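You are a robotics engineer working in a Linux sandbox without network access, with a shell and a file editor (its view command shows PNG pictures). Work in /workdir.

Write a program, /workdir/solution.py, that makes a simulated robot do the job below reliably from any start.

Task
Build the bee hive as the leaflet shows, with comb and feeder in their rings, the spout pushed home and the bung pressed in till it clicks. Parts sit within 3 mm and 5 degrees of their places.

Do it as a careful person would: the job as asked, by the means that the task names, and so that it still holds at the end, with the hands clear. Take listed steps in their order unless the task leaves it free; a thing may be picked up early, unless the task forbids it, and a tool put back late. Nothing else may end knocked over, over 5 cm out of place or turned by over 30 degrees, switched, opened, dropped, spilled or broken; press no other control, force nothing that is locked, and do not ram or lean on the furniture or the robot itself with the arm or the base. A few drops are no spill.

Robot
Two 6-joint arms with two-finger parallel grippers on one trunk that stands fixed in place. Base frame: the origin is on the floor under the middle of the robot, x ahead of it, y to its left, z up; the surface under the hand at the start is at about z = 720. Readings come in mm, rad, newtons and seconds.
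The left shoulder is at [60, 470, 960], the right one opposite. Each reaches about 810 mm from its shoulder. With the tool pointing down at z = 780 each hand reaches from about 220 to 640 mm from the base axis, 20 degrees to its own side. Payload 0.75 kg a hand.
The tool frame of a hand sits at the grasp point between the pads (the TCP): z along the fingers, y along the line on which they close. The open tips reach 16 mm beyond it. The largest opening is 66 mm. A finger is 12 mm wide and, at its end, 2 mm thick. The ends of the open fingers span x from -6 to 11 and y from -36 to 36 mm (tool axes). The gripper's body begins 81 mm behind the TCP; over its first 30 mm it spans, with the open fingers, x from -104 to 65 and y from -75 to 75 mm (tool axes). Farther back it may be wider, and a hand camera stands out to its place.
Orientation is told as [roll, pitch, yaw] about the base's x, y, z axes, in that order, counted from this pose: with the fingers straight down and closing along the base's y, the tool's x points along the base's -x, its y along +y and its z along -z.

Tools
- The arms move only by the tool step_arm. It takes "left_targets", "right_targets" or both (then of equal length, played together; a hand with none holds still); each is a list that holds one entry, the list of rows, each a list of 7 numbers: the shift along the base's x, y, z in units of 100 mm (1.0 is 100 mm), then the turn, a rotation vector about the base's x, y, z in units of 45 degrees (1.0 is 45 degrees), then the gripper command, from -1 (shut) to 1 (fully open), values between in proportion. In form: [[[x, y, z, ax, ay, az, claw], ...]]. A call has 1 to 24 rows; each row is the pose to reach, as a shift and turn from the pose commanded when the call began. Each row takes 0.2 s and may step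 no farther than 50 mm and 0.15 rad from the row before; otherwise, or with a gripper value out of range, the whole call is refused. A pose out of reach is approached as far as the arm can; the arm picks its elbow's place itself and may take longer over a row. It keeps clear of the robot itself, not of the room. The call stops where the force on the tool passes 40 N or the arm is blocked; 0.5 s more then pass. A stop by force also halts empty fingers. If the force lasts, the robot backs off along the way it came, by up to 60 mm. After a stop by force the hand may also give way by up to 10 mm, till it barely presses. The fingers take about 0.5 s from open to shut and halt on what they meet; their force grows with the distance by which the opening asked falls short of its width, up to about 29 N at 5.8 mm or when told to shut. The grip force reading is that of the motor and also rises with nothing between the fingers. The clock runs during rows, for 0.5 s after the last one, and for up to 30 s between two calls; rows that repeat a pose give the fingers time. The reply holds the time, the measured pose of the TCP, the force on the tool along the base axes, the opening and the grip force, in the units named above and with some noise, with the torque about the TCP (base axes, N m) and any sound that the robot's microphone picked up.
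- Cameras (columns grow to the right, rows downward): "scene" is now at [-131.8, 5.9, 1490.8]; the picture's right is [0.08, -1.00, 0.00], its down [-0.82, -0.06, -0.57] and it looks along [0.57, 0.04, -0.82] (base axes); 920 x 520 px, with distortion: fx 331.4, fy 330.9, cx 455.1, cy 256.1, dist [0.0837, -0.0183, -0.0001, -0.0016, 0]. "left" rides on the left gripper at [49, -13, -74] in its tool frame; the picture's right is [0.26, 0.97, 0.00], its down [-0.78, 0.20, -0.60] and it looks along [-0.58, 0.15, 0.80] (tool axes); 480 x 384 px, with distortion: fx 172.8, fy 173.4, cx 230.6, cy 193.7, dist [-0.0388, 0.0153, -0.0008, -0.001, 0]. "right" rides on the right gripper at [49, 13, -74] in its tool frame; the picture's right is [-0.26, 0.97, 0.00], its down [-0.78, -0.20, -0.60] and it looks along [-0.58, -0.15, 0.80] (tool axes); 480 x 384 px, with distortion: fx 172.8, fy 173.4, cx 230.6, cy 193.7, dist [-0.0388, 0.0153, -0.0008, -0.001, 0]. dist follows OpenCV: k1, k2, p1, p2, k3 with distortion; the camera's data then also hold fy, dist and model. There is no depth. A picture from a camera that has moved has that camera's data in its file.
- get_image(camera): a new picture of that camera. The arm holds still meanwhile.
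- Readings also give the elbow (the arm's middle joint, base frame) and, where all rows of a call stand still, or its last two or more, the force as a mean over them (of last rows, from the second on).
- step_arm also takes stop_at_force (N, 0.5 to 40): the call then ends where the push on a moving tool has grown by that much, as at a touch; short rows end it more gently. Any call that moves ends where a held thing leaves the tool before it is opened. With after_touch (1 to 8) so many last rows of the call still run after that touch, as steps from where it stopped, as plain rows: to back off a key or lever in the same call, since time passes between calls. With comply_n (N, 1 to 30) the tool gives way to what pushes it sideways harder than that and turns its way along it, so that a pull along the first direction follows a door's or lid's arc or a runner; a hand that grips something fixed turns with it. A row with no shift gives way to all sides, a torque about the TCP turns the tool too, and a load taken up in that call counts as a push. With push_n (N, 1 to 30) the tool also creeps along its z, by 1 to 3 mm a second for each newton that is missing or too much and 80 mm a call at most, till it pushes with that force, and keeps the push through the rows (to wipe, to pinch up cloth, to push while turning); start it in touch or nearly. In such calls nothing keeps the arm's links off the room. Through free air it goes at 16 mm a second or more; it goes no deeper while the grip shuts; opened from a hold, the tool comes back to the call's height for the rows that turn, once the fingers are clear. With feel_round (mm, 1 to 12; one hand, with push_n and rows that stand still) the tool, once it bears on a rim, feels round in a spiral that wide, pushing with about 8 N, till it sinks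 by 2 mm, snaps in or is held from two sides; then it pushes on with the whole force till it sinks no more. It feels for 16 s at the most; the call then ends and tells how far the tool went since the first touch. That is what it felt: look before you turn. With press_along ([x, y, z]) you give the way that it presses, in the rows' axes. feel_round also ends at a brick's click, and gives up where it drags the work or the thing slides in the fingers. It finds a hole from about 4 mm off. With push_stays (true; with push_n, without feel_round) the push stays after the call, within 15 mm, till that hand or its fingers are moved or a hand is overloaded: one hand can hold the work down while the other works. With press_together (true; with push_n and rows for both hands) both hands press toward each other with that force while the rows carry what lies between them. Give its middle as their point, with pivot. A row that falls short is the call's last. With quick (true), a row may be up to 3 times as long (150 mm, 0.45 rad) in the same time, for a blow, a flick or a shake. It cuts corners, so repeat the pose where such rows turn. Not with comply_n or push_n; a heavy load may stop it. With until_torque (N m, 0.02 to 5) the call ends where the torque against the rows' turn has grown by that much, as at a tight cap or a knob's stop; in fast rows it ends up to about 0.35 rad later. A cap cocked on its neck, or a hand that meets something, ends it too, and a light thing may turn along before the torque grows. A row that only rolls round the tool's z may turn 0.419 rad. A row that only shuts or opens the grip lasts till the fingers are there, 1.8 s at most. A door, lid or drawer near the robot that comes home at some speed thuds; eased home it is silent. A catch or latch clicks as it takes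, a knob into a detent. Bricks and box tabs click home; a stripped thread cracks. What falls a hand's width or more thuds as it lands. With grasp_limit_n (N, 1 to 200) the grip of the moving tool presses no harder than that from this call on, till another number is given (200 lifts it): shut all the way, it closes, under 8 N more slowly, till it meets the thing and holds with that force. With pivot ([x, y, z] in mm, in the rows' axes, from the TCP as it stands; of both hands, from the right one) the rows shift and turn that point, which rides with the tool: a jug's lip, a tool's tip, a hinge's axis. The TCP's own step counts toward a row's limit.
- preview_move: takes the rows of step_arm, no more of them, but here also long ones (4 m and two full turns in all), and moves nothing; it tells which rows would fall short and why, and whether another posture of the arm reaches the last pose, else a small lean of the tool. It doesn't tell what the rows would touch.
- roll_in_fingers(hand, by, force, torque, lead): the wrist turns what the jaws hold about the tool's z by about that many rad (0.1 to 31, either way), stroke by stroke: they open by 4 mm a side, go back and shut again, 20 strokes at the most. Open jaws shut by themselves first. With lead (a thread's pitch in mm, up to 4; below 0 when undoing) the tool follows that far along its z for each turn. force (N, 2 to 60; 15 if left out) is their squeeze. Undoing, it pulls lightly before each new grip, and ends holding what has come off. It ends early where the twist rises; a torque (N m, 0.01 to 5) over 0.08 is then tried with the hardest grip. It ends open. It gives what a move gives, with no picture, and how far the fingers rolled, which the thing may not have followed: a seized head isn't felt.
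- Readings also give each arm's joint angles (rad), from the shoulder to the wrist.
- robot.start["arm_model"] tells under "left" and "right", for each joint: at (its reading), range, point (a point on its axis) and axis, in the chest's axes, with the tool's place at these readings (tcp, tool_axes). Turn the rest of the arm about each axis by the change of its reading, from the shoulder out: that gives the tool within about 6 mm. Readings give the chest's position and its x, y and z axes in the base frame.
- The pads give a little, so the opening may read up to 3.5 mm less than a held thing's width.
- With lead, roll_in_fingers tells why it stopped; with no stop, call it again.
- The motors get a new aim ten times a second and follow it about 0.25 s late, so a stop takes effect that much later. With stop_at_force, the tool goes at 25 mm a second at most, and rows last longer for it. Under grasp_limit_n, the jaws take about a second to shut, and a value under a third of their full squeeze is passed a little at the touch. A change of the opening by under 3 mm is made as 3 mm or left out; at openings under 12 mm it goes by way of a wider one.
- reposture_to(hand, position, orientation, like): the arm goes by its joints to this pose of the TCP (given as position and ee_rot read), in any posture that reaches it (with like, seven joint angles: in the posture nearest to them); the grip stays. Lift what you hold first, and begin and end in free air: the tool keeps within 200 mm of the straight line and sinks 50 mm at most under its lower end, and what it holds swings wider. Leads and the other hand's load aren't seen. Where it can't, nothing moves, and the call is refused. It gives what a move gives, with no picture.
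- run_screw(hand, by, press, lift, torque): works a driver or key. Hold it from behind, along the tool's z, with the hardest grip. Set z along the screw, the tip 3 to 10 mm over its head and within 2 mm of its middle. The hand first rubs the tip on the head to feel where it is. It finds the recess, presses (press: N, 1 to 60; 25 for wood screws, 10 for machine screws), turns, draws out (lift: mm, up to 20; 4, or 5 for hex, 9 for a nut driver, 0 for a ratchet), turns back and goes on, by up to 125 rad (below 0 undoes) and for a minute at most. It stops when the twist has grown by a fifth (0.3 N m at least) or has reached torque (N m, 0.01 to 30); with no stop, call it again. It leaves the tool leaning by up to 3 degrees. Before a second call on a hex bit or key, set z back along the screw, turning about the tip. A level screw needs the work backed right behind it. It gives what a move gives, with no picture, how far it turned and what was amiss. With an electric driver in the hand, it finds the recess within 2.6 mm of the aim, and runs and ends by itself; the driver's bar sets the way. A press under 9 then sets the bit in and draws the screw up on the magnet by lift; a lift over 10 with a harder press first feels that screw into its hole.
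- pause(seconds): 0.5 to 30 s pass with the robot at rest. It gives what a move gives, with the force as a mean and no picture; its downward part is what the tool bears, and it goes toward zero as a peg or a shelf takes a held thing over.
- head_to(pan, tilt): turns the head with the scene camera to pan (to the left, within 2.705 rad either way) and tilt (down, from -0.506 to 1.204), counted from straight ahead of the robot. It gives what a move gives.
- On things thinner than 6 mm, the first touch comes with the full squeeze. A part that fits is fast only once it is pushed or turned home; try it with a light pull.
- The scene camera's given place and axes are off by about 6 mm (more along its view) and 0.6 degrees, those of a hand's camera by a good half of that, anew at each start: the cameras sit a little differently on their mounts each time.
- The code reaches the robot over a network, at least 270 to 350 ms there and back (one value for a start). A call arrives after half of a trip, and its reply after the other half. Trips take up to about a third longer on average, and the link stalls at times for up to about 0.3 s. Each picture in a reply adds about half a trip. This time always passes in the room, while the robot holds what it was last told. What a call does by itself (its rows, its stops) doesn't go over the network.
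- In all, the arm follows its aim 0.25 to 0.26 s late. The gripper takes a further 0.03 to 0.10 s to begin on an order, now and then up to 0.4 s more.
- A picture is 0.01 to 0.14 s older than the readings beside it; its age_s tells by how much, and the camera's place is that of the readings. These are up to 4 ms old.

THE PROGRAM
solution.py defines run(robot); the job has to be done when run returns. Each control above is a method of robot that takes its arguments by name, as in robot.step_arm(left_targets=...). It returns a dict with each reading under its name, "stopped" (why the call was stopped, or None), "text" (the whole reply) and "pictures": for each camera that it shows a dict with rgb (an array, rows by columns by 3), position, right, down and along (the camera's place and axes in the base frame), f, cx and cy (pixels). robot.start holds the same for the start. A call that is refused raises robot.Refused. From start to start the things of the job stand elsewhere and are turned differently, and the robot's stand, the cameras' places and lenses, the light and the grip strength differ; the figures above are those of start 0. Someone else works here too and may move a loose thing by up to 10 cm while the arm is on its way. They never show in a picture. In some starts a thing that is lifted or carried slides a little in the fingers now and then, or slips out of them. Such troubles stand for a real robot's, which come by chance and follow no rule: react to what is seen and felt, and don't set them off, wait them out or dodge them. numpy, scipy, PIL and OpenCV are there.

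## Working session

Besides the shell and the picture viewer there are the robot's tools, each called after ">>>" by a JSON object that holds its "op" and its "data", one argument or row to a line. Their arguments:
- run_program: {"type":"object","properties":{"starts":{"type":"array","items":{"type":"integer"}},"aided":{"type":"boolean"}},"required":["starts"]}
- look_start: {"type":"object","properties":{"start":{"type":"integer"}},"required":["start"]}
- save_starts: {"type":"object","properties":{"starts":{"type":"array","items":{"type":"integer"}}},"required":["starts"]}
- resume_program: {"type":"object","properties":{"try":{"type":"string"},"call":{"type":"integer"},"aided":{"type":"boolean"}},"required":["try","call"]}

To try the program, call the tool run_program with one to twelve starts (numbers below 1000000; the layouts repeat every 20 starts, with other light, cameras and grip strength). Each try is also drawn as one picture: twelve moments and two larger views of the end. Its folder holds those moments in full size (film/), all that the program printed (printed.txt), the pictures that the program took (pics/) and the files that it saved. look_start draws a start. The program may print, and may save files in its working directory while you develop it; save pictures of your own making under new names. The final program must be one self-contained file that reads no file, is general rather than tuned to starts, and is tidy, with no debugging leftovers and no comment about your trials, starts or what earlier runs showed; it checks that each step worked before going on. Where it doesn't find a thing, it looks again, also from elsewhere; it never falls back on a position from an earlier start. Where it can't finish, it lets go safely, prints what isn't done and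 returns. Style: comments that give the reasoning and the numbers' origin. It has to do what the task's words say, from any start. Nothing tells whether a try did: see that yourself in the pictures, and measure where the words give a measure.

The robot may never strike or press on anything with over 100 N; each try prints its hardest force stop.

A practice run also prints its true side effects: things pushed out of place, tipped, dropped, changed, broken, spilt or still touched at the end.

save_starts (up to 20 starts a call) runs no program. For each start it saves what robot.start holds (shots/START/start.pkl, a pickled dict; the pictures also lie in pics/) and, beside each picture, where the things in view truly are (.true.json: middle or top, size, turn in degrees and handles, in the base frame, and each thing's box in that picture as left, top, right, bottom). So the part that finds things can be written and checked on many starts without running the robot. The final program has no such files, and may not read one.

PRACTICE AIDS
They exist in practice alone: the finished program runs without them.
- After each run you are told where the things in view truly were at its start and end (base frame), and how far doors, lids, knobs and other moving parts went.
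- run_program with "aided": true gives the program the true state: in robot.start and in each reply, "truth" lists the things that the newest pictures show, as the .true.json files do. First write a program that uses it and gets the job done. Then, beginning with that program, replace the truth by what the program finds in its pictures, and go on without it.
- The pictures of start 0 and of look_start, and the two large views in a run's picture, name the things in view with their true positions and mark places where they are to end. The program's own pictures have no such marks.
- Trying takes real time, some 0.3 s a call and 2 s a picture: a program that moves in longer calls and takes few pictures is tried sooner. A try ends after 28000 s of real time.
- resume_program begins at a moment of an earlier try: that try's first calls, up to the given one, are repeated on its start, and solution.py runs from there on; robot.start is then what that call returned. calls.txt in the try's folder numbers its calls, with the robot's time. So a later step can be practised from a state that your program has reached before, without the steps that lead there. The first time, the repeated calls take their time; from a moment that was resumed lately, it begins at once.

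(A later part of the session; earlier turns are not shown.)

View /workdir/dev/v.png

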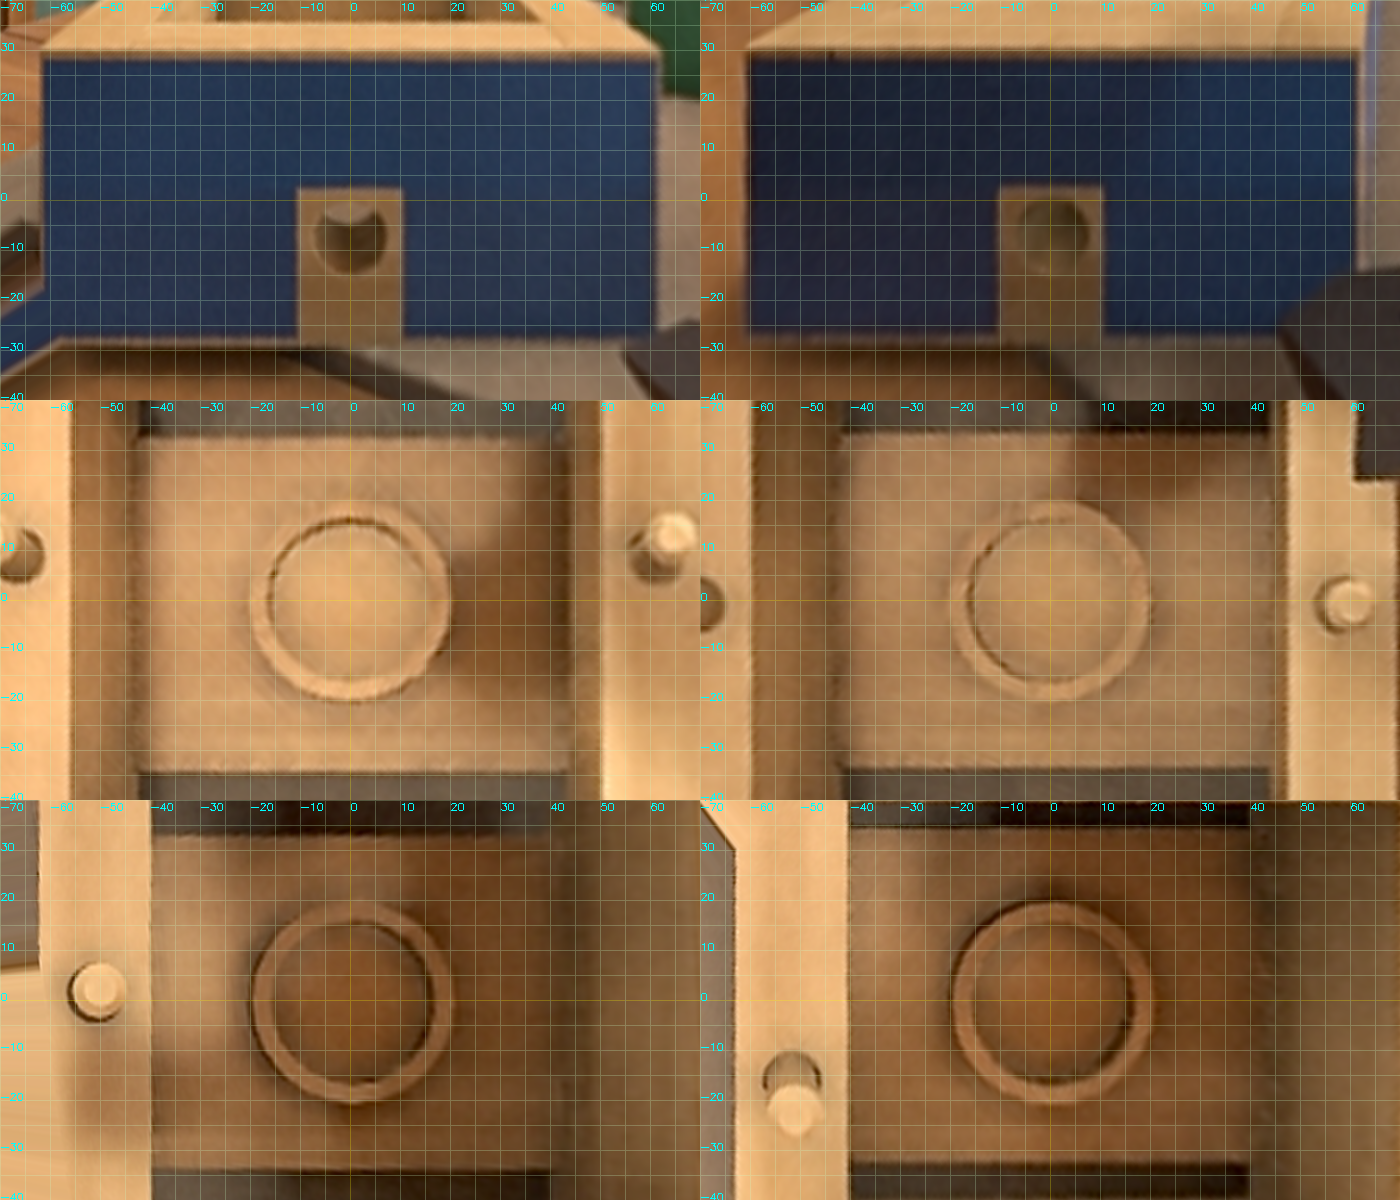

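```bash
mkdir -p /workdir/src; cd /workdir/src; cat > a_geom.py <<'E'
"""Builds the bee hive of the leaflet with two soft arms and three cameras.

The arms' readings are off by millimetres and degrees, while the pegs and holes
leave about a millimetre. So the program keeps one running estimate (a Kalman
filter) of the arms' errors, the cameras' mounts and every part's pose, and
feeds it by fitting the parts' known edges to the pictures. One hand carries a
part while the other hand's camera watches the joint from the side.

Lengths are in mm. A pose is a 4 x 4 matrix, a twist is (shift, rotation vector).
"""
import itertools

import cv2
import numpy as np
from numpy.lib.stride_tricks import sliding_window_view

DEG = np.pi / 180
X, Y, Z = np.eye(3)
TABLE_Z = 720.0
SIDES = ('left', 'right')


class Setback(Exception):
    """A step went wrong in a way that another attempt may mend."""


# ---------------------------------------------------------------- geometry

def norm(v):
    return np.linalg.norm(v, axis=-1)


def unit(v):
    return v / (norm(v)[..., None] + 1e-12)


def rot(vector):
    return cv2.Rodrigues(np.asarray(vector, float))[0]


def rotvec(R):
    return cv2.Rodrigues(np.ascontiguousarray(R))[0].ravel()


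def pose(R=np.eye(3), p=0):
    T = np.eye(4)
    T[:3, :3], T[:3, 3] = R, p
    return T


def shift(x, y, z):
    return pose(p=(x, y, z))


def turn(axis, degrees):
    return pose(rot(axis * degrees * DEG))


def inv(T):
    return pose(T[:3, :3].T, -T[:3, :3].T @ T[:3, 3])


def apply(T, points):
    return points @ T[:3, :3].T + T[:3, 3]


def nudge(x):
    return pose(rot(x[3:]), x[:3])


def twist(T):
    return np.r_[T[:3, 3], rotvec(T[:3, :3])]


def adjoint(T):
    """Carries a twist from the frame T into the frame that T is given in."""
    A = np.zeros((6, 6))
    A[:3, :3] = A[3:, 3:] = T[:3, :3]
    A[:3, 3:] = np.cross(T[:3, 3], T[:3, :3].T).T
    return A


def between(A, B, share):
    return A @ nudge(twist(inv(A) @ B) * share)


def aligning(a, b):
    """The least rotation that turns the direction a into b."""
    axis = np.cross(a, b)
    return rot(unit(axis) * np.arctan2(norm(axis), a @ b))


def heading(v):
    return np.arctan2(v[1], v[0]) / DEG


def wrap(degrees):
    return (degrees + 180) % 360 - 180


def spread(mm, degrees):
    """Covariance of a twist from its standard deviations."""
    return np.diag(np.r_[np.ones(3) * mm, np.ones(3) * degrees * DEG] ** 2)


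def box(x0, x1, y0, y1, z0, z1):
    return [(x0 + x1) / 2, (y0 + y1) / 2, (z0 + z1) / 2,
            abs(x1 - x0) / 2, abs(y1 - y0) / 2, abs(z1 - z0) / 2, 0]


def post(x, y, r, z0, z1):
    return [x, y, (z0 + z1) / 2, r, r, (z1 - z0) / 2, 1]


class Solids:
    """Boxes and cylinders, given as pairs of a pose and a list of box() or post()."""

    def __init__(self, groups):
        rows = np.array([row for _, group in groups for row in group], float)
        poses = np.array([T for T, group in groups for _ in group])
        self.axes, self.half, self.round = poses[:, :3, :3], rows[:, 3:6], rows[:, 6:] > 0
        self.centre = poses[:, :3, 3] + np.einsum('mij,mj->mi', self.axes, rows[:, :3])

    def distance(self, points):
        """Distance of each point from the nearest solid, below 0 inside."""
        local = np.abs((points - self.centre[:, None]) @ self.axes)
        radial = np.hypot(local[..., 0], local[..., 1])
        local[..., 0] = np.where(self.round, radial, local[..., 0])
        local[..., 1] *= ~self.round
        out = local - self.half[:, None]
        return (norm(np.maximum(out, 0)) + np.minimum(out.max(2), 0)).min(0)

    def hide(self, points, eye):
        """Which of the points are hidden from the eye."""
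        start = (points - self.centre[:, None]) @ self.axes
        ray = (eye - points) @ self.axes + 1e-9
        half = self.half[:, None] - 0.4     # so that a solid doesn't hide its own edges
        t1, t2 = (-half - start) / ray, (half - start) / ray
        enter, leave = np.minimum(t1, t2).max(2), np.maximum(t1, t2).min(2)
        a = (ray[..., :2] ** 2).sum(2)
        b = (start[..., :2] * ray[..., :2]).sum(2)
        c = (start[..., :2] ** 2).sum(2) - half[..., 0] ** 2
        root = np.sqrt(np.maximum(b * b - a * c, 0))
        enter = np.where(self.round, np.maximum(enter, (-b - root) / a), enter)
        leave = np.where(self.round, np.minimum(leave, (-b + root) / a), leave)
        return ((leave > enter) & (leave > 0) & (enter < 1)).any(0)


E
cat > b_shapes.py <<'E'
# ---------------------------------------------------------------- the kit
# Sizes are those of the kit, measured from close-up pictures. A part's origin
# is the middle of its underside; x runs from peg to peg and -y is the front.

HALF, INNER = 62.5, 44.5            # a frame's outer and inner half width
PEG_X, PEG_R, PEG_H = 53.5, 4.0, 11.0
FLOOR_H, LID_H, BOARD_H = 26.0, 16.0, 8.0
HOLE_Z = 23.0                       # the entrance, over the blue frame's underside
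SPOUT_SHANK, SPOUT_LENGTH = 16.0, 44.0
BUNG_SHANK, BUNG_H = 12.0, 28.0


def line(a, b, facing=(0, 0, 0), step=5.0):
    """Rows of (point, tangent, the side from which alone the edge shows)."""
    a, b = np.array(a, float), np.array(b, float)
    n = max(2, round(norm(b - a) / step))
    share = np.linspace(0, 1, n + 2)[1:-1, None]
    return np.c_[a + share * (b - a), np.tile(np.r_[unit(b - a), facing], (n, 1))]


def circle(x, y, z, r, facing=(0, 0, 0)):
    a = np.linspace(0, 2 * np.pi, int(np.clip(3 * r, 10, 30)), endpoint=False)
    return np.c_[x + r * np.cos(a), y + r * np.sin(a), z + 0 * a,
                 -np.sin(a), np.cos(a), 0 * a, np.tile(facing, (len(a), 1))]


def moved(T, rows):
    R = T[:3, :3]
    return np.c_[apply(T, rows[:, :3]), rows[:, 3:6] @ R.T, rows[:, 6:] @ R.T]


def box_edges(solid, step=7.0):
    centre, half = np.array(solid[:3]), np.array(solid[3:6])
    corners = [np.array(c) for c in itertools.product((-1, 1), repeat=3)]
    return np.vstack([line(centre + a * half, centre + b * half, step=step)
                      for a, b in itertools.combinations(corners, 2) if (a != b).sum() == 1])


def grid(xs, ys, zs):
    return np.array(list(itertools.product(xs, ys, zs)), float)


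def ring_points(r, z, n=8):
    a = np.arange(n) * 2 * np.pi / n
    return np.c_[r * np.cos(a), r * np.sin(a), np.full(n, z)]


class Shape:
    """What a part fills and what it looks like.

    cones are (x, y, r0, z0, r1, z1): their outlines depend on the viewpoint.
    colours are pairs of a colour's name and points of that colour.
    period is the turn after which the part looks the same (0 if it is round),
    twins are the turns after which it only looks nearly the same.
    """

    def __init__(self, solids, edges, colours, cones=(), period=0, twins=(), rest=np.eye(4)):
        self.solids, self.edges, self.cones = solids, np.vstack(edges), cones
        self.period, self.twins, self.rest = period, twins, rest
        self.spots = np.vstack([points for _, points in colours])
        self.spot_colours = np.concatenate(
            [[list(COLOURS).index(name)] * len(points) for name, points in colours])
        self.body = Solids([(np.eye(4), solids)])
        self.skin = np.vstack([self.edges[::2, :3], self.spots])
        low, high = self.skin.min(0), self.skin.max(0)
        self.centre, self.radius = (low + high) / 2, (high - low).max() / 2

    def outline(self, eye):
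        """Rows of (point, tangent) of the edges that show from the eye."""
        edges = self.edges
        rows = [edges[((eye - edges[:, :3]) * edges[:, 6:]).sum(1) >= 0, :6]]
        for x, y, r0, z0, r1, z1 in self.cones:
            slope = (r1 - r0) / (z1 - z0)
            cos = (r0 + slope * (eye[2] - z0)) / (np.hypot(eye[0] - x, eye[1] - y) + 1e-9)
            if abs(cos) < 1:
                rise = np.linspace(0, z1 - z0, round((z1 - z0) / 3) + 2)[1:-1, None]
                for a in np.arctan2(eye[1] - y, eye[0] - x) + np.arccos(cos) * np.array([-1, 1]):
                    out = np.array([np.cos(a), np.sin(a), 0])
                    along = Z + slope * out
                    rows.append(np.c_[(x, y, z0) + r0 * out + rise * along,
                                      np.tile(unit(along), (len(rise), 1))])
        rows = np.vstack(rows)
        return rows[~self.body.hide(rows[:, :3], eye)]


def pegs(z):
    """Solids, edges and cones of the two pegs; their last 2 mm taper."""
    xs = (-PEG_X, PEG_X)
    return ([post(x, 0, PEG_R, z, z + PEG_H) for x in xs],
            [circle(x, 0, z, PEG_R) for x in xs] + [circle(x, 0, z + PEG_H - 1, 3.4) for x in xs],
            [(x, 0, PEG_R, z, PEG_R, z + PEG_H - 2) for x in xs])


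def frame_shape(paint, h, inside=()):
    solids, edges, cones = pegs(h)
    solids += [box(s * INNER, s * HALF, -HALF, HALF, 0, h) for s in (-1, 1)]
    solids += [box(-HALF, HALF, s * INNER, s * HALF, 0, h) for s in (-1, 1)]
    edges += list(inside)
    colours = []
    # The paint stops 1.5 mm short of the wood's edges and stands 0.3 mm proud.
    # Where a painted face shows, the paint's rim is the clearer edge.
    x, y, z0, z1 = HALF - 1.2, -HALF - 0.3, 1.4, h - 1.7
    for angle in (0, 90, 180, 270):
        side = [line((-x, y, z1), (x, y, z1), -Y),
                line((-HALF, -HALF, h), (HALF, -HALF, h), Y),
                line((-INNER, -INNER, h), (INNER, -INNER, h))]
        for s in (-1, 1):
            side += [line((s * x, y, z0), (s * x, y, z1), -Y),
                     line((s * 9, y, z0), (s * x, y, z0), -Y)]
        patch = paint
        if paint == 'blue' and angle == 0:
            # The entrance lies in a bare patch, 21 wide and 32.4 high.
            patch = 'bare'
            side += [line((s * 10.6, y, z0), (s * 10.6, y, 32.4), -Y, 4) for s in (-1, 1)]
            side += [line((-10.6, y, 32.4), (10.6, y, 32.4), -Y, 4),
                     moved(shift(0, -HALF, HOLE_Z) @ turn(X, 90), circle(0, 0, 0, 7.2, Z))]
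        T = turn(Z, angle)
        edges.append(moved(T, np.vstack(side)))
        colours += [(paint, apply(T, grid((-50, -35, -20, 20, 35, 50), [y], (0.3 * h, 0.7 * h)))),
                    (patch, apply(T, grid((-4, 4), [y], (7, 12)))),
                    ('wood', apply(T, grid((-50, -25, 25), [-PEG_X], [h])))]
    if paint == 'blue':
        return Shape(solids, edges, colours, cones, 360, (90, 180, 270))
    solids.append(box(-INNER, INNER, -INNER, INNER, 0, 5))
    return Shape(solids, edges, colours, cones, 180, (90,))


def floor_shape():
    """The origin is under the ring; the landing board adds 30 mm in front."""
    solids, edges, cones = pegs(FLOOR_H)
    plate = box(-HALF, HALF, -HALF - 30, HALF, 13, FLOOR_H)
    solids += [plate, box(-HALF + 6, HALF - 6, -HALF - 25, HALF - 5, 0, 13)]
    edges += [box_edges(plate, 5)] + [circle(0, 0, FLOOR_H + 3.5, r) for r in (27.4, 31.4)]
    top = grid((-52, -38, 38, 52), (-65, -40, -15, 20, 50), [FLOOR_H])
    return Shape(solids, edges, [('wood', top)], cones, 360, (180,))


def lid_shape():
    solids = [box(-HALF, HALF, -HALF, HALF, 0, LID_H)]
    solids += [box(-HALF, HALF, s * 41, s * 57.5, LID_H, 31.5) for s in (-1, 1)]
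    edges = [box_edges(solid) for solid in solids]
    edges += [circle(0, 0, LID_H, 9.45)] + [circle(x, 0, LID_H, 4.5) for x in (-PEG_X, PEG_X)]
    xs = (-50, -30, 30, 50)
    colours = [('red', grid(xs + (-10, 10), (-49, 49), [31.5])),
               ('pink', grid(xs, (-18, 18), [LID_H]))]
    return Shape(solids, edges, colours, period=180, twins=(90,))


def round_shape(colour, tiers, extra=(), rest=np.eye(4)):
    """A turned part from its tiers (r0, z0, r1, z1)."""
    edges = [circle(0, 0, z, r) for r0, z0, r1, z1 in tiers for r, z in ((r0, z0), (r1, z1))]
    spots = [ring_points(r0 + (r1 - r0) * s + 0.2, z0 + (z1 - z0) * s)
             for r0, z0, r1, z1 in tiers for s in (0.3, 0.7)]
    spots.append(ring_points(0.6 * tiers[-1][2], tiers[-1][3]))
    return Shape([post(0, 0, (r0 + r1) / 2, z0, z1) for r0, z0, r1, z1 in tiers],
                 edges + list(extra), [(colour, np.vstack(spots))],
                 [(0, 0, *tier) for tier in tiers], rest=rest)


def board_shape():
    """A parts board. Its rim, along +y, is on the far side from the robot."""
    solids = [box(-150, 150, -155, 155, 0, BOARD_H), box(-150, 150, 147, 155, 0, 30)]
    steps = (-138, -70, 0, 70, 138)
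    return Shape(solids, [box_edges(solid, 16) for solid in solids],
                 [('grey', grid(steps, (-143, -70, 0, 60, 115), [BOARD_H]))], period=360)


# Mean and scatter of (log green/red, log blue/red, log brightness) under the
# light in which the table has the first colour.
COLOURS = {
    'table': ((-0.5, -1.1, 4.6), (0.05, 0.1, 0.3)),
    'grey': ((0, 0, 4.6), (0.1, 0.1, 1)),
    'wood': ((0, 0, 4.6), (0.1, 0.1, 1)),
    'bare': ((0, 0, 4.6), (0.1, 0.1, 1)),
    'blue': ((0, 0, 4.6), (0.1, 0.1, 1)),
    'green': ((0, 0, 4.6), (0.1, 0.1, 1)),
    'yellow': ((0, 0, 4.6), (0.1, 0.1, 1)),
    'red': ((0, 0, 4.6), (0.1, 0.1, 1)),
    'pink': ((0, 0, 4.6), (0.1, 0.1, 1)),
    'wax': ((0, 0, 4.6), (0.1, 0.1, 1)),
    'orange': ((0, 0, 4.6), (0.1, 0.1, 1)),
    'cork': ((0, 0, 4.6), (0.1, 0.1, 1)),
    'straw': ((0, 0, 4.6), (0.1, 0.1, 1)),
}

HONEY_FRAME = frame_shape('yellow', 40, [circle(0, 0, 9, 16.5), circle(0, 0, 9, 20)] + [
    line((-INNER, y, 5), (INNER, y, 5)) for y in (-34.5, 34.5)])
SHAPES = {
    'lid': lid_shape(),
    'blue frame': frame_shape('blue', 60),
    'green frame': frame_shape('green', 45, [circle(0, 0, 5, 30)]),
    'first yellow frame': HONEY_FRAME,
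    'second yellow frame': HONEY_FRAME,
    'floor': floor_shape(),
    'first board': board_shape(),
    'second board': board_shape(),
    'comb': round_shape('wax', [(24.5, 0, 24.5, 8.3), (24, 8.3, 24, 16.3),
                                (22, 16.3, 22, 24.3), (18.2, 24.3, 18.2, 30.5)]),
    'feeder': round_shape('orange', [(15, 0, 17, 27.7)], [circle(0, 0, 27.7, 14.9)]),
    # The spout's z runs from its nose to its mouth, and it rests on its side.
    'spout': round_shape('straw', [(6.85, 0, 6.85, SPOUT_SHANK),
                                   (11, SPOUT_SHANK, 11, SPOUT_LENGTH)],
                         [circle(0, 0, SPOUT_LENGTH, 5.7)], shift(22, 0, 11) @ turn(Y, -90)),
    'bung': round_shape('cork', [(9, 0, 9, BUNG_SHANK), (13.8, BUNG_SHANK, 13.8, BUNG_H)]),
}


E
cat > c_vision.py <<'E'
# ---------------------------------------------------------------- pictures

DIRECTIONS = 12     # edge directions are told apart in steps of 15 degrees
BORDER = 60         # px of empty margin round the evidence maps


class Picture:
    """A camera's picture and the evidence of edges and colours in it."""

    def __init__(self, camera, data):
        self.camera = camera
        self.rgb = np.asarray(data['rgb'], np.float32)
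        self.size = np.array(self.rgb.shape[1::-1])
        self.K = np.array([[data['f'], 0, data['cx']], [0, data['fy'], data['cy']], [0, 0, 1]])
        self.dist = np.array(data['dist'], float)
        u, _, v = np.linalg.svd(np.array([data['right'], data['down'], data['along']]).T)
        self.told = pose(u @ v, data['position'])
        self.maps = None

    def pixels(self, points):
        """Projects points of the camera's frame; those behind it land far outside."""
        xy = points[..., :2] / np.maximum(points[..., 2:], 1e-3)
        x, y = xy[..., 0], xy[..., 1]
        r2 = np.minimum(x * x + y * y, 3)
        k1, k2, p1, p2 = self.dist[:4]
        gain = 1 + k1 * r2 + k2 * r2 * r2
        bent = np.stack([x * gain + 2 * p1 * x * y + p2 * (r2 + 2 * x * x),
                         y * gain + 2 * p2 * x * y + p1 * (r2 + 2 * y * y)], -1)
        return bent * self.K.diagonal()[:2] + self.K[:2, 2]

    def ray(self, uv):
        xy = cv2.undistortPoints(np.reshape(uv, (1, 1, 2)).astype(float), self.K, self.dist)
        return unit(np.r_[xy.ravel(), 1])

    def within(self, uv):
        return ((uv > 3) & (uv < self.size - 4)).all(-1)

    def sample(self, uv):
        uv = uv.astype(np.float32)
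        return cv2.remap(self.rgb, uv[..., 0], uv[..., 1], cv2.INTER_CUBIC,
                         borderMode=cv2.BORDER_REPLICATE)

    def tints(self):
        log = np.log(cv2.GaussianBlur(self.rgb, (0, 0), 0.6) + 10)
        return np.dstack([log[..., 1] - log[..., 0], log[..., 2] - log[..., 0], log.mean(2)])

    def prepare(self, cast):
        """One map of 0 to 1 for each edge direction, then one for each colour."""
        log = cv2.GaussianBlur(np.log(self.rgb + 12), (0, 0), 0.9)
        gx, gy = cv2.Sobel(log, -1, 1, 0) / 8, cv2.Sobel(log, -1, 0, 1) / 8
        xx, xy, yy = (gx * gx).sum(2), (gx * gy).sum(2), (gy * gy).sum(2)
        maps = []
        for a in np.arange(DIRECTIONS) * np.pi / DIRECTIONS:
            c, s = float(np.cos(a)), float(np.sin(a))
            across = np.maximum(xx * c * c + 2 * xy * c * s + yy * s * s, 0)
            edge = np.maximum(np.sqrt(across) - 1.5 * np.sqrt(np.abs(xx + yy - across)), 0)
            maps.append(cv2.GaussianBlur(edge / (edge + 0.05), (0, 0), 0.9))
        tints = self.tints() - np.float32(cast)
        for mean, scatter in np.float32(list(COLOURS.values())):
            maps.append(1 / (1 + (((tints - mean) / scatter) ** 2).sum(2) ** 2 / 36))
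        self.maps = np.pad(np.array(maps), ((0, 0), (BORDER, BORDER), (BORDER, BORDER)))

    def edge_offsets(self, uv, normal, reach):
        """How far along each normal the likeliest edge lies, and its weight."""
        steps = np.arange(-reach - 1, reach + 1.01, 0.5)
        across = uv[:, None] + steps[:, None] * normal[:, None]
        along = (normal[:, ::-1] * (1, -1))[:, None]
        profile = sum(self.sample(across + k * along) for k in (-1, 0, 1)) / 3
        slope, steps = norm(profile[:, 2:] - profile[:, :-2]), steps[2:-2]
        before, middle, after = slope[:, :-2], slope[:, 1:-1], slope[:, 2:]
        peaks = (middle >= before) & (middle > after) & (middle > 3)    # 3: the grain
        merit = peaks * np.sqrt(middle) * np.exp(-(steps / reach) ** 2)
        best = np.arange(len(uv)), merit.argmax(1)
        a, b, c = before[best], middle[best], after[best]
        offset = steps[best[1]] + 0.25 * (a - c) / np.minimum(a - 2 * b + c, -1e-6)
        return np.where(peaks[best], offset, 0), peaks[best] * b / (b + 8)


class Sight:
    """One shape in one picture. Poses are the part's, in the camera's frame."""

    def __init__(self, picture, shape, blockers):
        self.picture, self.shape, self.blockers = picture, shape, blockers

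    def shows(self, T, points):
        seen = apply(T, points)
        return self.picture.within(self.picture.pixels(seen)) & ~self.blockers.hide(seen, 0 * Z)

    def edges(self, T):
        """The edges in view, and their share of those that the part turns to us."""
        rows = self.shape.outline(inv(T)[:3, 3])
        shown = self.shows(T, rows[:, :3])
        return rows[shown], shown.mean() if len(rows) else 0

    def project(self, T, rows):
        uv = self.picture.pixels(apply(T, rows[:, :3]))
        along = unit(self.picture.pixels(apply(T, rows[:, :3] + 0.2 * rows[:, 3:])) - uv)
        return uv, along[:, ::-1] * (-1, 1)

    def evidence(self, T, reach):
        """Mean edge and colour evidence for all shifts of up to reach px."""
        shape, picture = self.shape, self.picture
        windows = sliding_window_view(picture.maps, (2 * reach + 1,) * 2, (1, 2))

        def mean(channel, uv, least):
            u, v = (np.round(uv).astype(int) + BORDER - reach).T
            return windows[channel, v, u].sum(0) / max(len(uv), least)

        rows, share = self.edges(T)
        uv, normal = self.project(T, rows)
        direction = np.round(np.arctan2(normal[:, 1], normal[:, 0]) / np.pi * DIRECTIONS)
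        shown = self.shows(T, shape.spots) & ~shape.body.hide(shape.spots, inv(T)[:3, 3])
        # A part that is mostly hidden would match anything, so it counts as half seen.
        return (mean(direction.astype(int) % DIRECTIONS, uv, 0.5 * len(rows) / max(share, 0.01) + 1),
                mean(DIRECTIONS + shape.spot_colours[shown],
                     picture.pixels(apply(T, shape.spots[shown])), 6))

    def match(self, T, reach):
        """The best shift of the pose across the picture, as (score, pose)."""
        edge, colour = self.evidence(T, reach)
        score = edge * (0.15 + colour)
        v, u = np.unravel_index(score.argmax(), score.shape)
        centre = apply(T, self.shape.centre)
        there = self.picture.ray(self.picture.pixels(centre) + (u - reach, v - reach))
        return score[v, u], pose(aligning(centre, there)) @ T

    def fit(self, T, doubt, reaches=(4, 3, 2, 1.5, 1.5)):
        """Fits the edges, starting at T; doubt is the covariance that ties the fit to T.

        Gives the pose, the information that the edges alone hold about a twist
        of it (matrix and vector), and the share of the edges that were met.
        """
        start, tie = T, np.linalg.inv(doubt)
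        for reach in reaches:
            rows, _ = self.edges(T)
            if len(rows) < 12:
                return T, np.zeros((6, 6)), np.zeros(6), 0
            points = rows[:, :3]
            uv, normal = self.project(T, rows)
            offset, strength = self.picture.edge_offsets(uv, normal, reach)
            slope = np.stack([((self.picture.pixels(apply(T, points + 0.1 * e)) - uv) * normal).sum(1)
                              for e in np.eye(3)], 1) / 0.1
            J = np.c_[slope, np.cross(points, slope)]
            back, x = twist(inv(T) @ start), np.zeros(6)
            for _ in range(4):
                # Neighbouring points err alike: all count as 30 points of 0.3 px.
                met = strength / (1 + ((offset - J @ x) / (0.35 * reach)) ** 2) ** 2
                weighted = J.T * met * min(1, 30 / len(rows)) / 0.3 ** 2
                x = np.linalg.solve(weighted @ J + tie, weighted @ offset + tie @ back)
            T = T @ nudge(x)
        return T, weighted @ J, weighted @ (offset - J @ x), met.mean()


E
cd ../dev; cat > lib.py <<'E'
import glob,pickle,json,os,sys,time
src=''.join(open(f).read() for f in sorted(glob.glob('/workdir/src/[a-z]_*.py')))
open('/workdir/dev/built.py','w').write(src)
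from built import *
from show import grid as montage
np.set_printoptions(precision=2,suppress=True,linewidth=170)
NAMES={'hive lid':'lid','blue brood frame':'blue frame','green riser frame':'green frame','yellow honey frame':'first yellow frame','hive floor':'floor','brood board':'first board','honey board':'second board','wax comb':'comb','orange feeder':'feeder','entrance spout':'spout','cork bung':'bung'}
def true_poses(things):
    out={}
    for t in things:
        n=NAMES.get(t['name'])
        if n is None: continue
        if n in out: n='second yellow frame'
        T=pose(p=t['centre'])@turn(Z,t['yaw'])
        if n=='spout': T=T@turn(X,90)@shift(0,0,-22)
        else: T=T@shift(0,15 if n=='floor' else 0,-t['size'][2]/2)
        out[n]=T
    return out
def shot(s):
    st=pickle.load(open(f'/workdir/shots/{s}/start.pkl','rb'))
    return st,true_poses(json.load(open(f'/workdir/shots/{s}/pics/000_scene.true.json'))['things'])
def overlay(pic,items,s=2,im=None):
    im=cv2.resize(pic.rgb[:,:,::-1].astype(np.uint8),None,fx=s,fy=s,interpolation=cv2.INTER_CUBIC) if im is None else im
    for sight,T in items:
        for u in pic.pixels(apply(T,sight.edges(T)[0][:,:3])): cv2.circle(im,tuple(int(round(a*8)) for a in (u+.5)*s-.5),6,(0,255,0),-1,cv2.LINE_AA,3)
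    return im
E
cat > c1.py <<'E'
from lib import *
data={k:[] for k in COLOURS}; cast=[]; sp=[]
for s in range(20):
    st,W=shot(s); pic=Picture('scene',st['pictures']['scene']); pic.prepare(0); C=inv(pic.told)
    none=Solids([(np.eye(4),[box(0,1,0,1,-900,-901)])])
    # common correction from the edges of all big parts
    S=sum(Sight(pic,SHAPES[n],none).evidence(C@W[n],8)[0] for n in W if 'frame' in n or n in('floor','lid'))
    v,u=np.unravel_index(S.argmax(),S.shape); c=apply(C,W['floor'][:3,3]); C=pose(aligning(c,pic.ray(pic.pixels(c)+(u-8,v-8))))@C
    tint=pic.tints(); d={k:[] for k in COLOURS}
    for n,T in W.items():
        sh=SHAPES[n]; si=Sight(pic,sh,Solids([(C@W[m],SHAPES[m].solids) for m in W if m!=n]))
        T=si.fit(C@T,spread(3,2),(2,1.5,1.5))[0]
        ok=si.shows(T,sh.spots)&~sh.body.hide(sh.spots,inv(T)[:3,3]); uv=np.round(pic.pixels(apply(T,sh.spots[ok]))).astype(int)
        for k,(a,b) in zip(sh.spot_colours[ok],uv):
            if pic.rgb[b,a].max()>55 or list(COLOURS)[k] in('blue','green'): d[list(COLOURS)[k]].append(tint[b,a])
    P=grid(np.arange(330,680,10),np.arange(-500,500,10),[720]); P=P[~Solids([(W[m],SHAPES[m].solids) for m in W]).hide(P+Z*.5,pic.told[:3,3])]
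    uv=np.round(pic.pixels(apply(C,P))).astype(int); t=tint[uv[:,1],uv[:,0]]; d['table']=list(t[t[:,0]<-.25]); m=np.median(d['table'],0); cast.append(m)
    for k in d: data[k]+=[x-m for x in d[k]]
print('cast',np.mean(cast,0),np.std(cast,0),np.min(cast,0),np.max(cast,0))
m=np.mean(cast,0)
import matplotlib
for k,x in data.items():
    x=np.array(x)+m; q=np.percentile(x,[16,50,84],axis=0); print(k,len(x),q[1],(q[2]-q[0])/2)
E
sed -i '/import matplotlib/d' c1.py; time python3 c1.py
```

```text
cast [-0.44 -0.99  4.61] [0.03 0.06 0.13] [-0.51 -1.16  4.25] [-0.4  -0.9   4.83]
table 22638 [-0.44 -0.99  4.61] [0.03 0.09 0.17]
grey 535 [-0.2  -0.46  4.81] [0.03 0.06 0.17]
wood 1308 [-0.26 -0.73  5.12] [0.04 0.08 0.09]
bare 41 [-0.24 -0.59  4.38] [0.08 0.24 0.39]
blue 572 [0.12 0.39 4.1 ] [0.21 0.4  0.4 ]
green 624 [ 0.22 -0.33  3.96] [0.27 0.22 0.4 ]
yellow 1259 [-0.39 -1.53  4.23] [0.05 0.39 0.29]
red 229 [-1.16 -1.47  4.55] [0.1  0.15 0.13]
pink 158 [-0.59 -1.08  4.8 ] [0.03 0.06 0.11]
wax 836 [-0.36 -0.99  4.55] [0.06 0.2  0.3 ]
orange 343 [-0.61 -1.64  4.04] [0.17 0.53 0.41]
cork 404 [-0.36 -0.86  4.63] [0.07 0.15 0.44]
straw 460 [-0.23 -0.78  4.82] [0.04 0.1  0.38]
real	0m10.802s
user	0m9.287s
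sys	0m1.366s
```

```bash
cd /workdir/dev; cat >> c1.py <<'E'
ims=[]
for k,x in data.items():
    x=np.array(x)+m; im=np.full((330,400,3),255,np.uint8)
    for g in np.arange(-3,1.1,.5):
        y=int((1-g)*80); cv2.line(im,(0,y),(400,y),(200,200,200)); cv2.putText(im,'%.1f'%g,(0,y),0,.35,(0,0,0))
    for g in np.arange(-1.5,.8,.25):
        u=int((g+1.4)*110); cv2.line(im,(u,0),(u,330),(200,200,200) if g else (0,0,0))
    for a,b,c in x[::max(1,len(x)//900)]:
        cv2.circle(im,(int((a+1.4)*110),int((1-b)*80)),1,(200,0,0),-1); cv2.circle(im,(int(250+(c-3.2)*65),int((1-b)*80)),1,(0,0,200),-1)
    for g in (3.5,4,4.5,5): cv2.line(im,(int(250+(g-3.2)*65),0),(int(250+(g-3.2)*65),330),(150,200,150))
    cv2.putText(im,k,(40,20),0,.7,(0,0,0)); ims.append(im)
montage(ims[:3]+ims[4:],4)
E
python3 c1.py >/dev/null
```

```text
(no output)
```

View /workdir/dev/v.png

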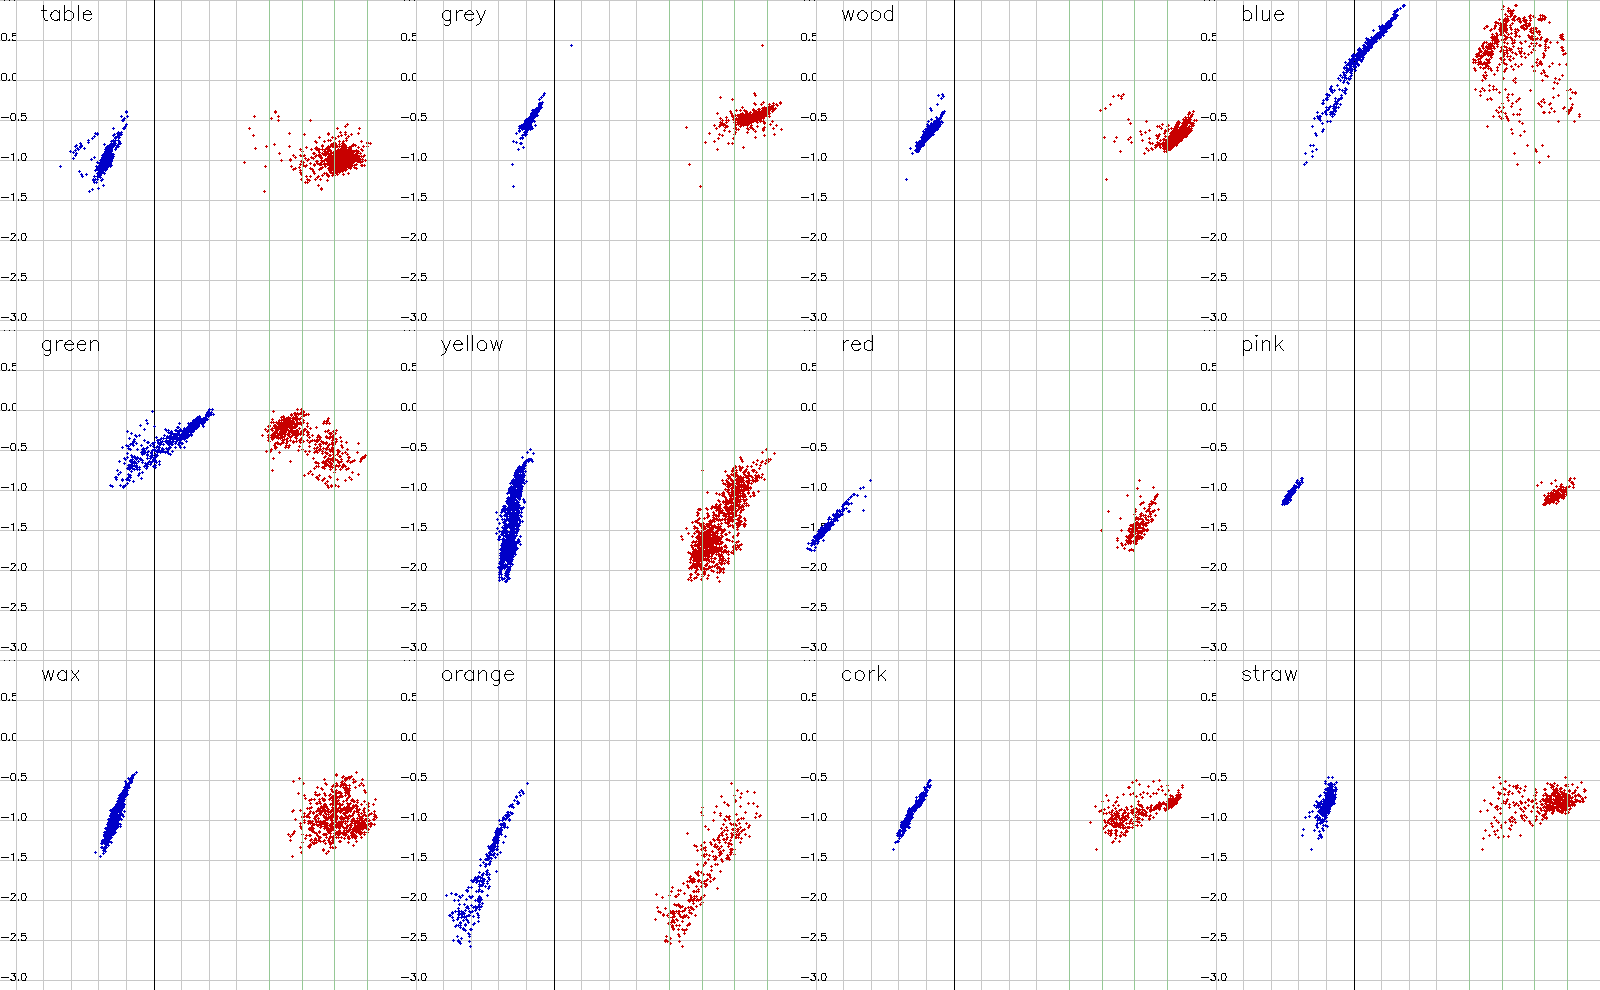

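```bash
cd /workdir/src; python3 - <<'E'
import re
s=open('b_shapes.py').read()
s=s.replace('''def ring_points(r, z, n=8):
    a = np.arange(n) * 2 * np.pi / n
    return np.c_[r * np.cos(a), r * np.sin(a), np.full(n, z)]
''','''def spots(points, facing):
    """Rows of (point, normal) at which a surface's colour is looked up."""
    return np.c_[points, np.broadcast_to(facing, points.shape)]


def ring_spots(r, z, facing=None):
    a = np.arange(12) * np.pi / 6
    out = np.c_[np.cos(a), np.sin(a), 0 * a]
    return spots(r * out + z * Z, out if facing is None else facing)
''')
s=s.replace('''    R = T[:3, :3]
    return np.c_[apply(T, rows[:, :3]), rows[:, 3:6] @ R.T, rows[:, 6:] @ R.T]''','''    """Moves rows of a point followed by directions."""
    turned = rows[:, 3:].reshape(len(rows), -1, 3) @ T[:3, :3].T
    return np.c_[apply(T, rows[:, :3]), turned.reshape(len(rows), -1)]''')
s=s.replace("colours are pairs of a colour's name and points of that colour.","colours are pairs of a colour's name and spots() of that colour.")
s=s.replace("np.vstack([self.edges[::2, :3], self.spots])","np.vstack([self.edges[::2, :3], self.spots[:, :3]])")
s=s.replace('''        colours += [(paint, apply(T, grid((-50, -35, -20, 20, 35, 50), [y], (0.3 * h, 0.7 * h)))),
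                    (patch, apply(T, grid((-4, 4), [y], (7, 12)))),
                    ('wood', apply(T, grid((-50, -25, 25), [-PEG_X], [h])))]''','''        face = grid((-50, -35, -20, 20, 35, 50), [y], (0.3 * h, 0.7 * h))
        colours += [(paint, moved(T, spots(face, -Y))),
                    (patch, moved(T, spots(grid((-4, 4), [y], (7, 12)), -Y))),
                    ('wood', moved(T, spots(grid((-30, 30), [-PEG_X], [h]), Z)))]''')
s=s.replace("[('wood', top)]","[('wood', spots(top, Z))]")
s=s.replace("('red', grid(xs + (-10, 10), (-49, 49), [31.5]))","('red', spots(grid(xs + (-10, 10), (-49, 49), [31.5]), Z))")
s=s.replace("('pink', grid(xs, (-18, 18), [LID_H]))","('pink', spots(grid(xs, (-18, 18), [LID_H]), Z))")
s=s.replace('''    spots = [ring_points(r0 + (r1 - r0) * s + 0.2, z0 + (z1 - z0) * s)
             for r0, z0, r1, z1 in tiers for s in (0.3, 0.7)]
    spots.append(ring_points(0.6 * tiers[-1][2], tiers[-1][3]))
''','''    sides = [ring_spots(max(r0, r1), z0 + (z1 - z0) * s)
             for r0, z0, r1, z1 in tiers for s in (0.3, 0.7)]
    top = ring_spots(0.6 * tiers[-1][2], tiers[-1][3], Z)
''')
s=s.replace("[(colour, np.vstack(spots))]","[(colour, np.vstack(sides + [top]))]")
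s=s.replace("[('grey', grid(steps, (-143, -70, 0, 60, 115), [BOARD_H]))], period=360)","[('grey', spots(top, Z))], period=360)").replace("    steps = (-138, -70, 0, 70, 138)\n","    top = grid((-138, -70, 0, 70, 138), (-143, -70, 0, 60, 115), [BOARD_H])\n")
s=s.replace('''# Mean and scatter of (log green/red, log blue/red, log brightness) under the
# light in which the table has the first colour.
COLOURS = {
    'table': ((-0.5, -1.1, 4.6), (0.05, 0.1, 0.3)),
''','''# A tint is (log green/red, log blue/red, log brightness). Each picture is shifted
# till the table has this one, which takes out the light and the camera's cast.
TABLE_TINT = np.array([-0.44, -0.99, 4.61])
# Mean and scatter of each material's hue (degrees), saturation and brightness.
COLOURS = {
''')
open('b_shapes.py','w').write(s)
s=open('c_vision.py').read()
s=s.replace('''    def tints(self):
        log = np.log(cv2.GaussianBlur(self.rgb, (0, 0), 0.6) + 10)
        return np.dstack([log[..., 1] - log[..., 0], log[..., 2] - log[..., 0], log.mean(2)])

    def prepare(self, cast):
''','''    def shades(self):
        """Hue, saturation and brightness of each pixel, balanced on the table."""
        log = np.log(cv2.GaussianBlur(self.rgb, (0, 0), 0.6) + 10)
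        tints = np.dstack([log[..., 1] - log[..., 0], log[..., 2] - log[..., 0], log.mean(2)])
        table = grid(range(300, 720, 10), range(-600, 600, 10), [TABLE_Z])
        uv = self.pixels(apply(inv(self.told), table))
        u, v = uv[self.within(uv)].astype(int).T
        offsets, cast = tints[v, u] - TABLE_TINT, np.zeros(3)
        for _ in range(8):      # mean shift to the commonest tint near the table's
            weight = np.exp(-0.5 * (((offsets - cast) / (0.07, 0.15, 0.3)) ** 2).sum(1))
            cast = weight @ offsets / (weight.sum() + 5)
        a, b, brightness = np.moveaxis(tints - np.float32(cast), 2, 0)
        return np.degrees(np.arctan2(b, a)), np.hypot(a, b), brightness

    def prepare(self):
''')
s=s.replace('''        tints = self.tints() - np.float32(cast)
        for mean, scatter in np.float32(list(COLOURS.values())):
            maps.append(1 / (1 + (((tints - mean) / scatter) ** 2).sum(2) ** 2 / 36))
''','''        shades = self.shades()
        for mean, scatter in COLOURS.values():
            off = sum(((shade - m) / s) ** 2 for shade, m, s in zip(shades, mean, scatter))
            maps.append(1 / (1 + (off / 6) ** 2))
''')
a=s.index("        def mean(channel, uv, least):"); b=s.index("    def match(self")
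s=s[:a]+'''        def total(channel, uv, weight):
            u, v = (np.round(uv).astype(int) + BORDER - reach).T
            return np.tensordot(np.float32(weight), windows[channel, v, u], 1)

        rows, share = self.edges(T)
        uv, normal = self.project(T, rows)
        direction = np.round(np.arctan2(normal[:, 1], normal[:, 0]) / np.pi * DIRECTIONS)
        # A few edges would match anything, so over half hidden counts against a pose.
        edge = total(direction.astype(int) % DIRECTIONS, uv,
                     np.full(len(uv), min(1, 2 * share) / max(len(uv), 1)))
        eye, points = inv(T)[:3, 3], shape.spots[:, :3]
        facing = (unit(eye - points) * shape.spots[:, 3:]).sum(1) - 0.15
        shown = (facing > 0) & self.shows(T, points) & ~shape.body.hide(points, eye)
        colour = total(DIRECTIONS + shape.spot_colours[shown], picture.pixels(apply(T, points[shown])),
                       facing[shown] / max(facing[shown].sum(), 1))
        return edge, colour

'''+s[b:]
open('c_vision.py','w').write(s)
E
cd ../dev; cat > c1.py <<'E'
from lib import *
import g3
def collect(pic,C,W,d,only=None):
    sh3=np.dstack(pic.shades())
    for n,T in W.items():
        sh=SHAPES[n]; si=Sight(pic,sh,Solids([(C@W[m],SHAPES[m].solids) for m in W if m!=n]))
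        T,_,_,q=si.fit(C@T,spread(3,2),(2,1.5,1.5)); P=sh.spots[:,:3]; eye=inv(T)[:3,3]
        if q<.2: continue
        ok=si.shows(T,P)&~sh.body.hide(P,eye)&((unit(eye-P)*sh.spots[:,3:]).sum(1)>.4); uv=np.round(pic.pixels(apply(T,P[ok]))).astype(int)
        for k,(a,b) in zip(sh.spot_colours[ok],uv):
            c=pic.rgb[b,a]
            if c.max()-c.min()>15: d[list(COLOURS)[k]].append(sh3[b,a])
def show(data):
    for k,x in data.items():
        if len(x): q=np.percentile(x,[10,50,90],axis=0); print('%7s %4d'%(k,len(x)),*q.T)
data={k:[] for k in COLOURS}
none=Solids([(np.eye(4),[box(0,1,0,1,-900,-901)])])
for s in range(20):
    st,W=shot(s); pic=Picture('scene',st['pictures']['scene']); pic.prepare(); C=inv(pic.told)
    S=sum(Sight(pic,SHAPES[n],none).evidence(C@W[n],8)[0] for n in W if 'frame' in n or n in('floor','lid'))
    v,u=np.unravel_index(S.argmax(),S.shape); c=apply(C,W['floor'][:3,3]); C=pose(aligning(c,pic.ray(pic.pixels(c)+(u-8,v-8))))@C
    collect(pic,C,W,data)
show(data); print()
data={k:[] for k in COLOURS}; W=shot(7)[1]
for e,v in zip(g3.L,g3.V):
    if e['cam']!='scene': collect(Picture(e['cam'],e['pic']),inv(v.T),W,data)
show(data)
E
python3 c1.py
```

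```text
   grey  538 [-115.97 -114.12 -112.4 ] [0.42 0.5  0.61] [4.5  4.8  4.96]
   wood 1009 [-111.73 -110.69 -108.51] [0.66 0.78 0.87] [5.   5.1  5.22]
   bare   18 [-113.43 -112.7  -110.78] [0.72 0.83 0.96] [3.96 4.18 4.35]
   blue  237 [65.49 68.99 81.64] [0.34 0.65 0.84] [3.76 3.98 4.23]
  green  310 [-59.74 -34.7  -13.32] [0.37 0.41 0.48] [3.57 3.74 3.94]
 yellow  682 [-105.23 -103.79 -102.02] [1.51 1.75 1.99] [3.91 4.05 4.33]
    red  232 [-129.97 -128.55 -127.6 ] [1.55 1.88 2.05] [4.42 4.53 4.72]
   pink  159 [-119.83 -119.04 -118.38] [1.1  1.23 1.3 ] [4.68 4.79 4.94]
    wax  785 [-112.58 -110.11 -108.42] [0.85 1.12 1.31] [4.13 4.5  4.91]
 orange  366 [-114.12 -111.46 -108.74] [1.28 2.06 2.45] [3.49 3.84 4.36]
   cork  424 [-114.4  -112.89 -111.86] [0.79 0.91 1.16] [4.13 4.85 5.11]
  straw  560 [-111.   -106.94 -105.02] [0.7  0.85 1.17] [3.67 4.7  5.04]

   grey  205 [-118.43 -115.05 -113.27] [0.42 0.51 0.64] [3.95 4.75 4.94]
   wood  429 [-113.23 -111.36 -110.58] [0.71 0.81 0.87] [4.74 5.11 5.22]
   bare   26 [-118.15 -113.89 -112.41] [0.61 0.91 1.04] [4.22 4.33 4.4 ]
   blue  176 [62.3  64.2  73.86] [0.47 0.79 1.05] [3.86 4.18 4.47]
  green  346 [-94.46 -16.18  -0.18] [0.37 0.45 0.57] [3.65 3.91 4.31]
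 yellow  596 [-107.12 -103.88 -102.42] [1.49 1.79 2.08] [3.86 4.12 4.34]
    red  131 [-130.94 -129.29 -124.44] [0.62 1.8  2.03] [3.77 4.53 4.71]
   pink   85 [-121.   -119.84 -119.13] [0.82 1.19 1.33] [4.03 4.76 4.89]
    wax  226 [-112.38 -109.74 -108.17] [1.   1.25 1.55] [3.87 4.4  4.89]
 orange  139 [-120.53 -110.24 -108.11] [0.82 1.97 2.34] [3.51 3.99 4.49]
   cork  206 [-115.87 -113.74 -112.04] [0.82 0.95 1.24] [3.74 4.27 5.07]
  straw  309 [-110.57 -107.07 -105.1 ] [0.72 0.87 0.97] [3.86 4.84 5.14]
```

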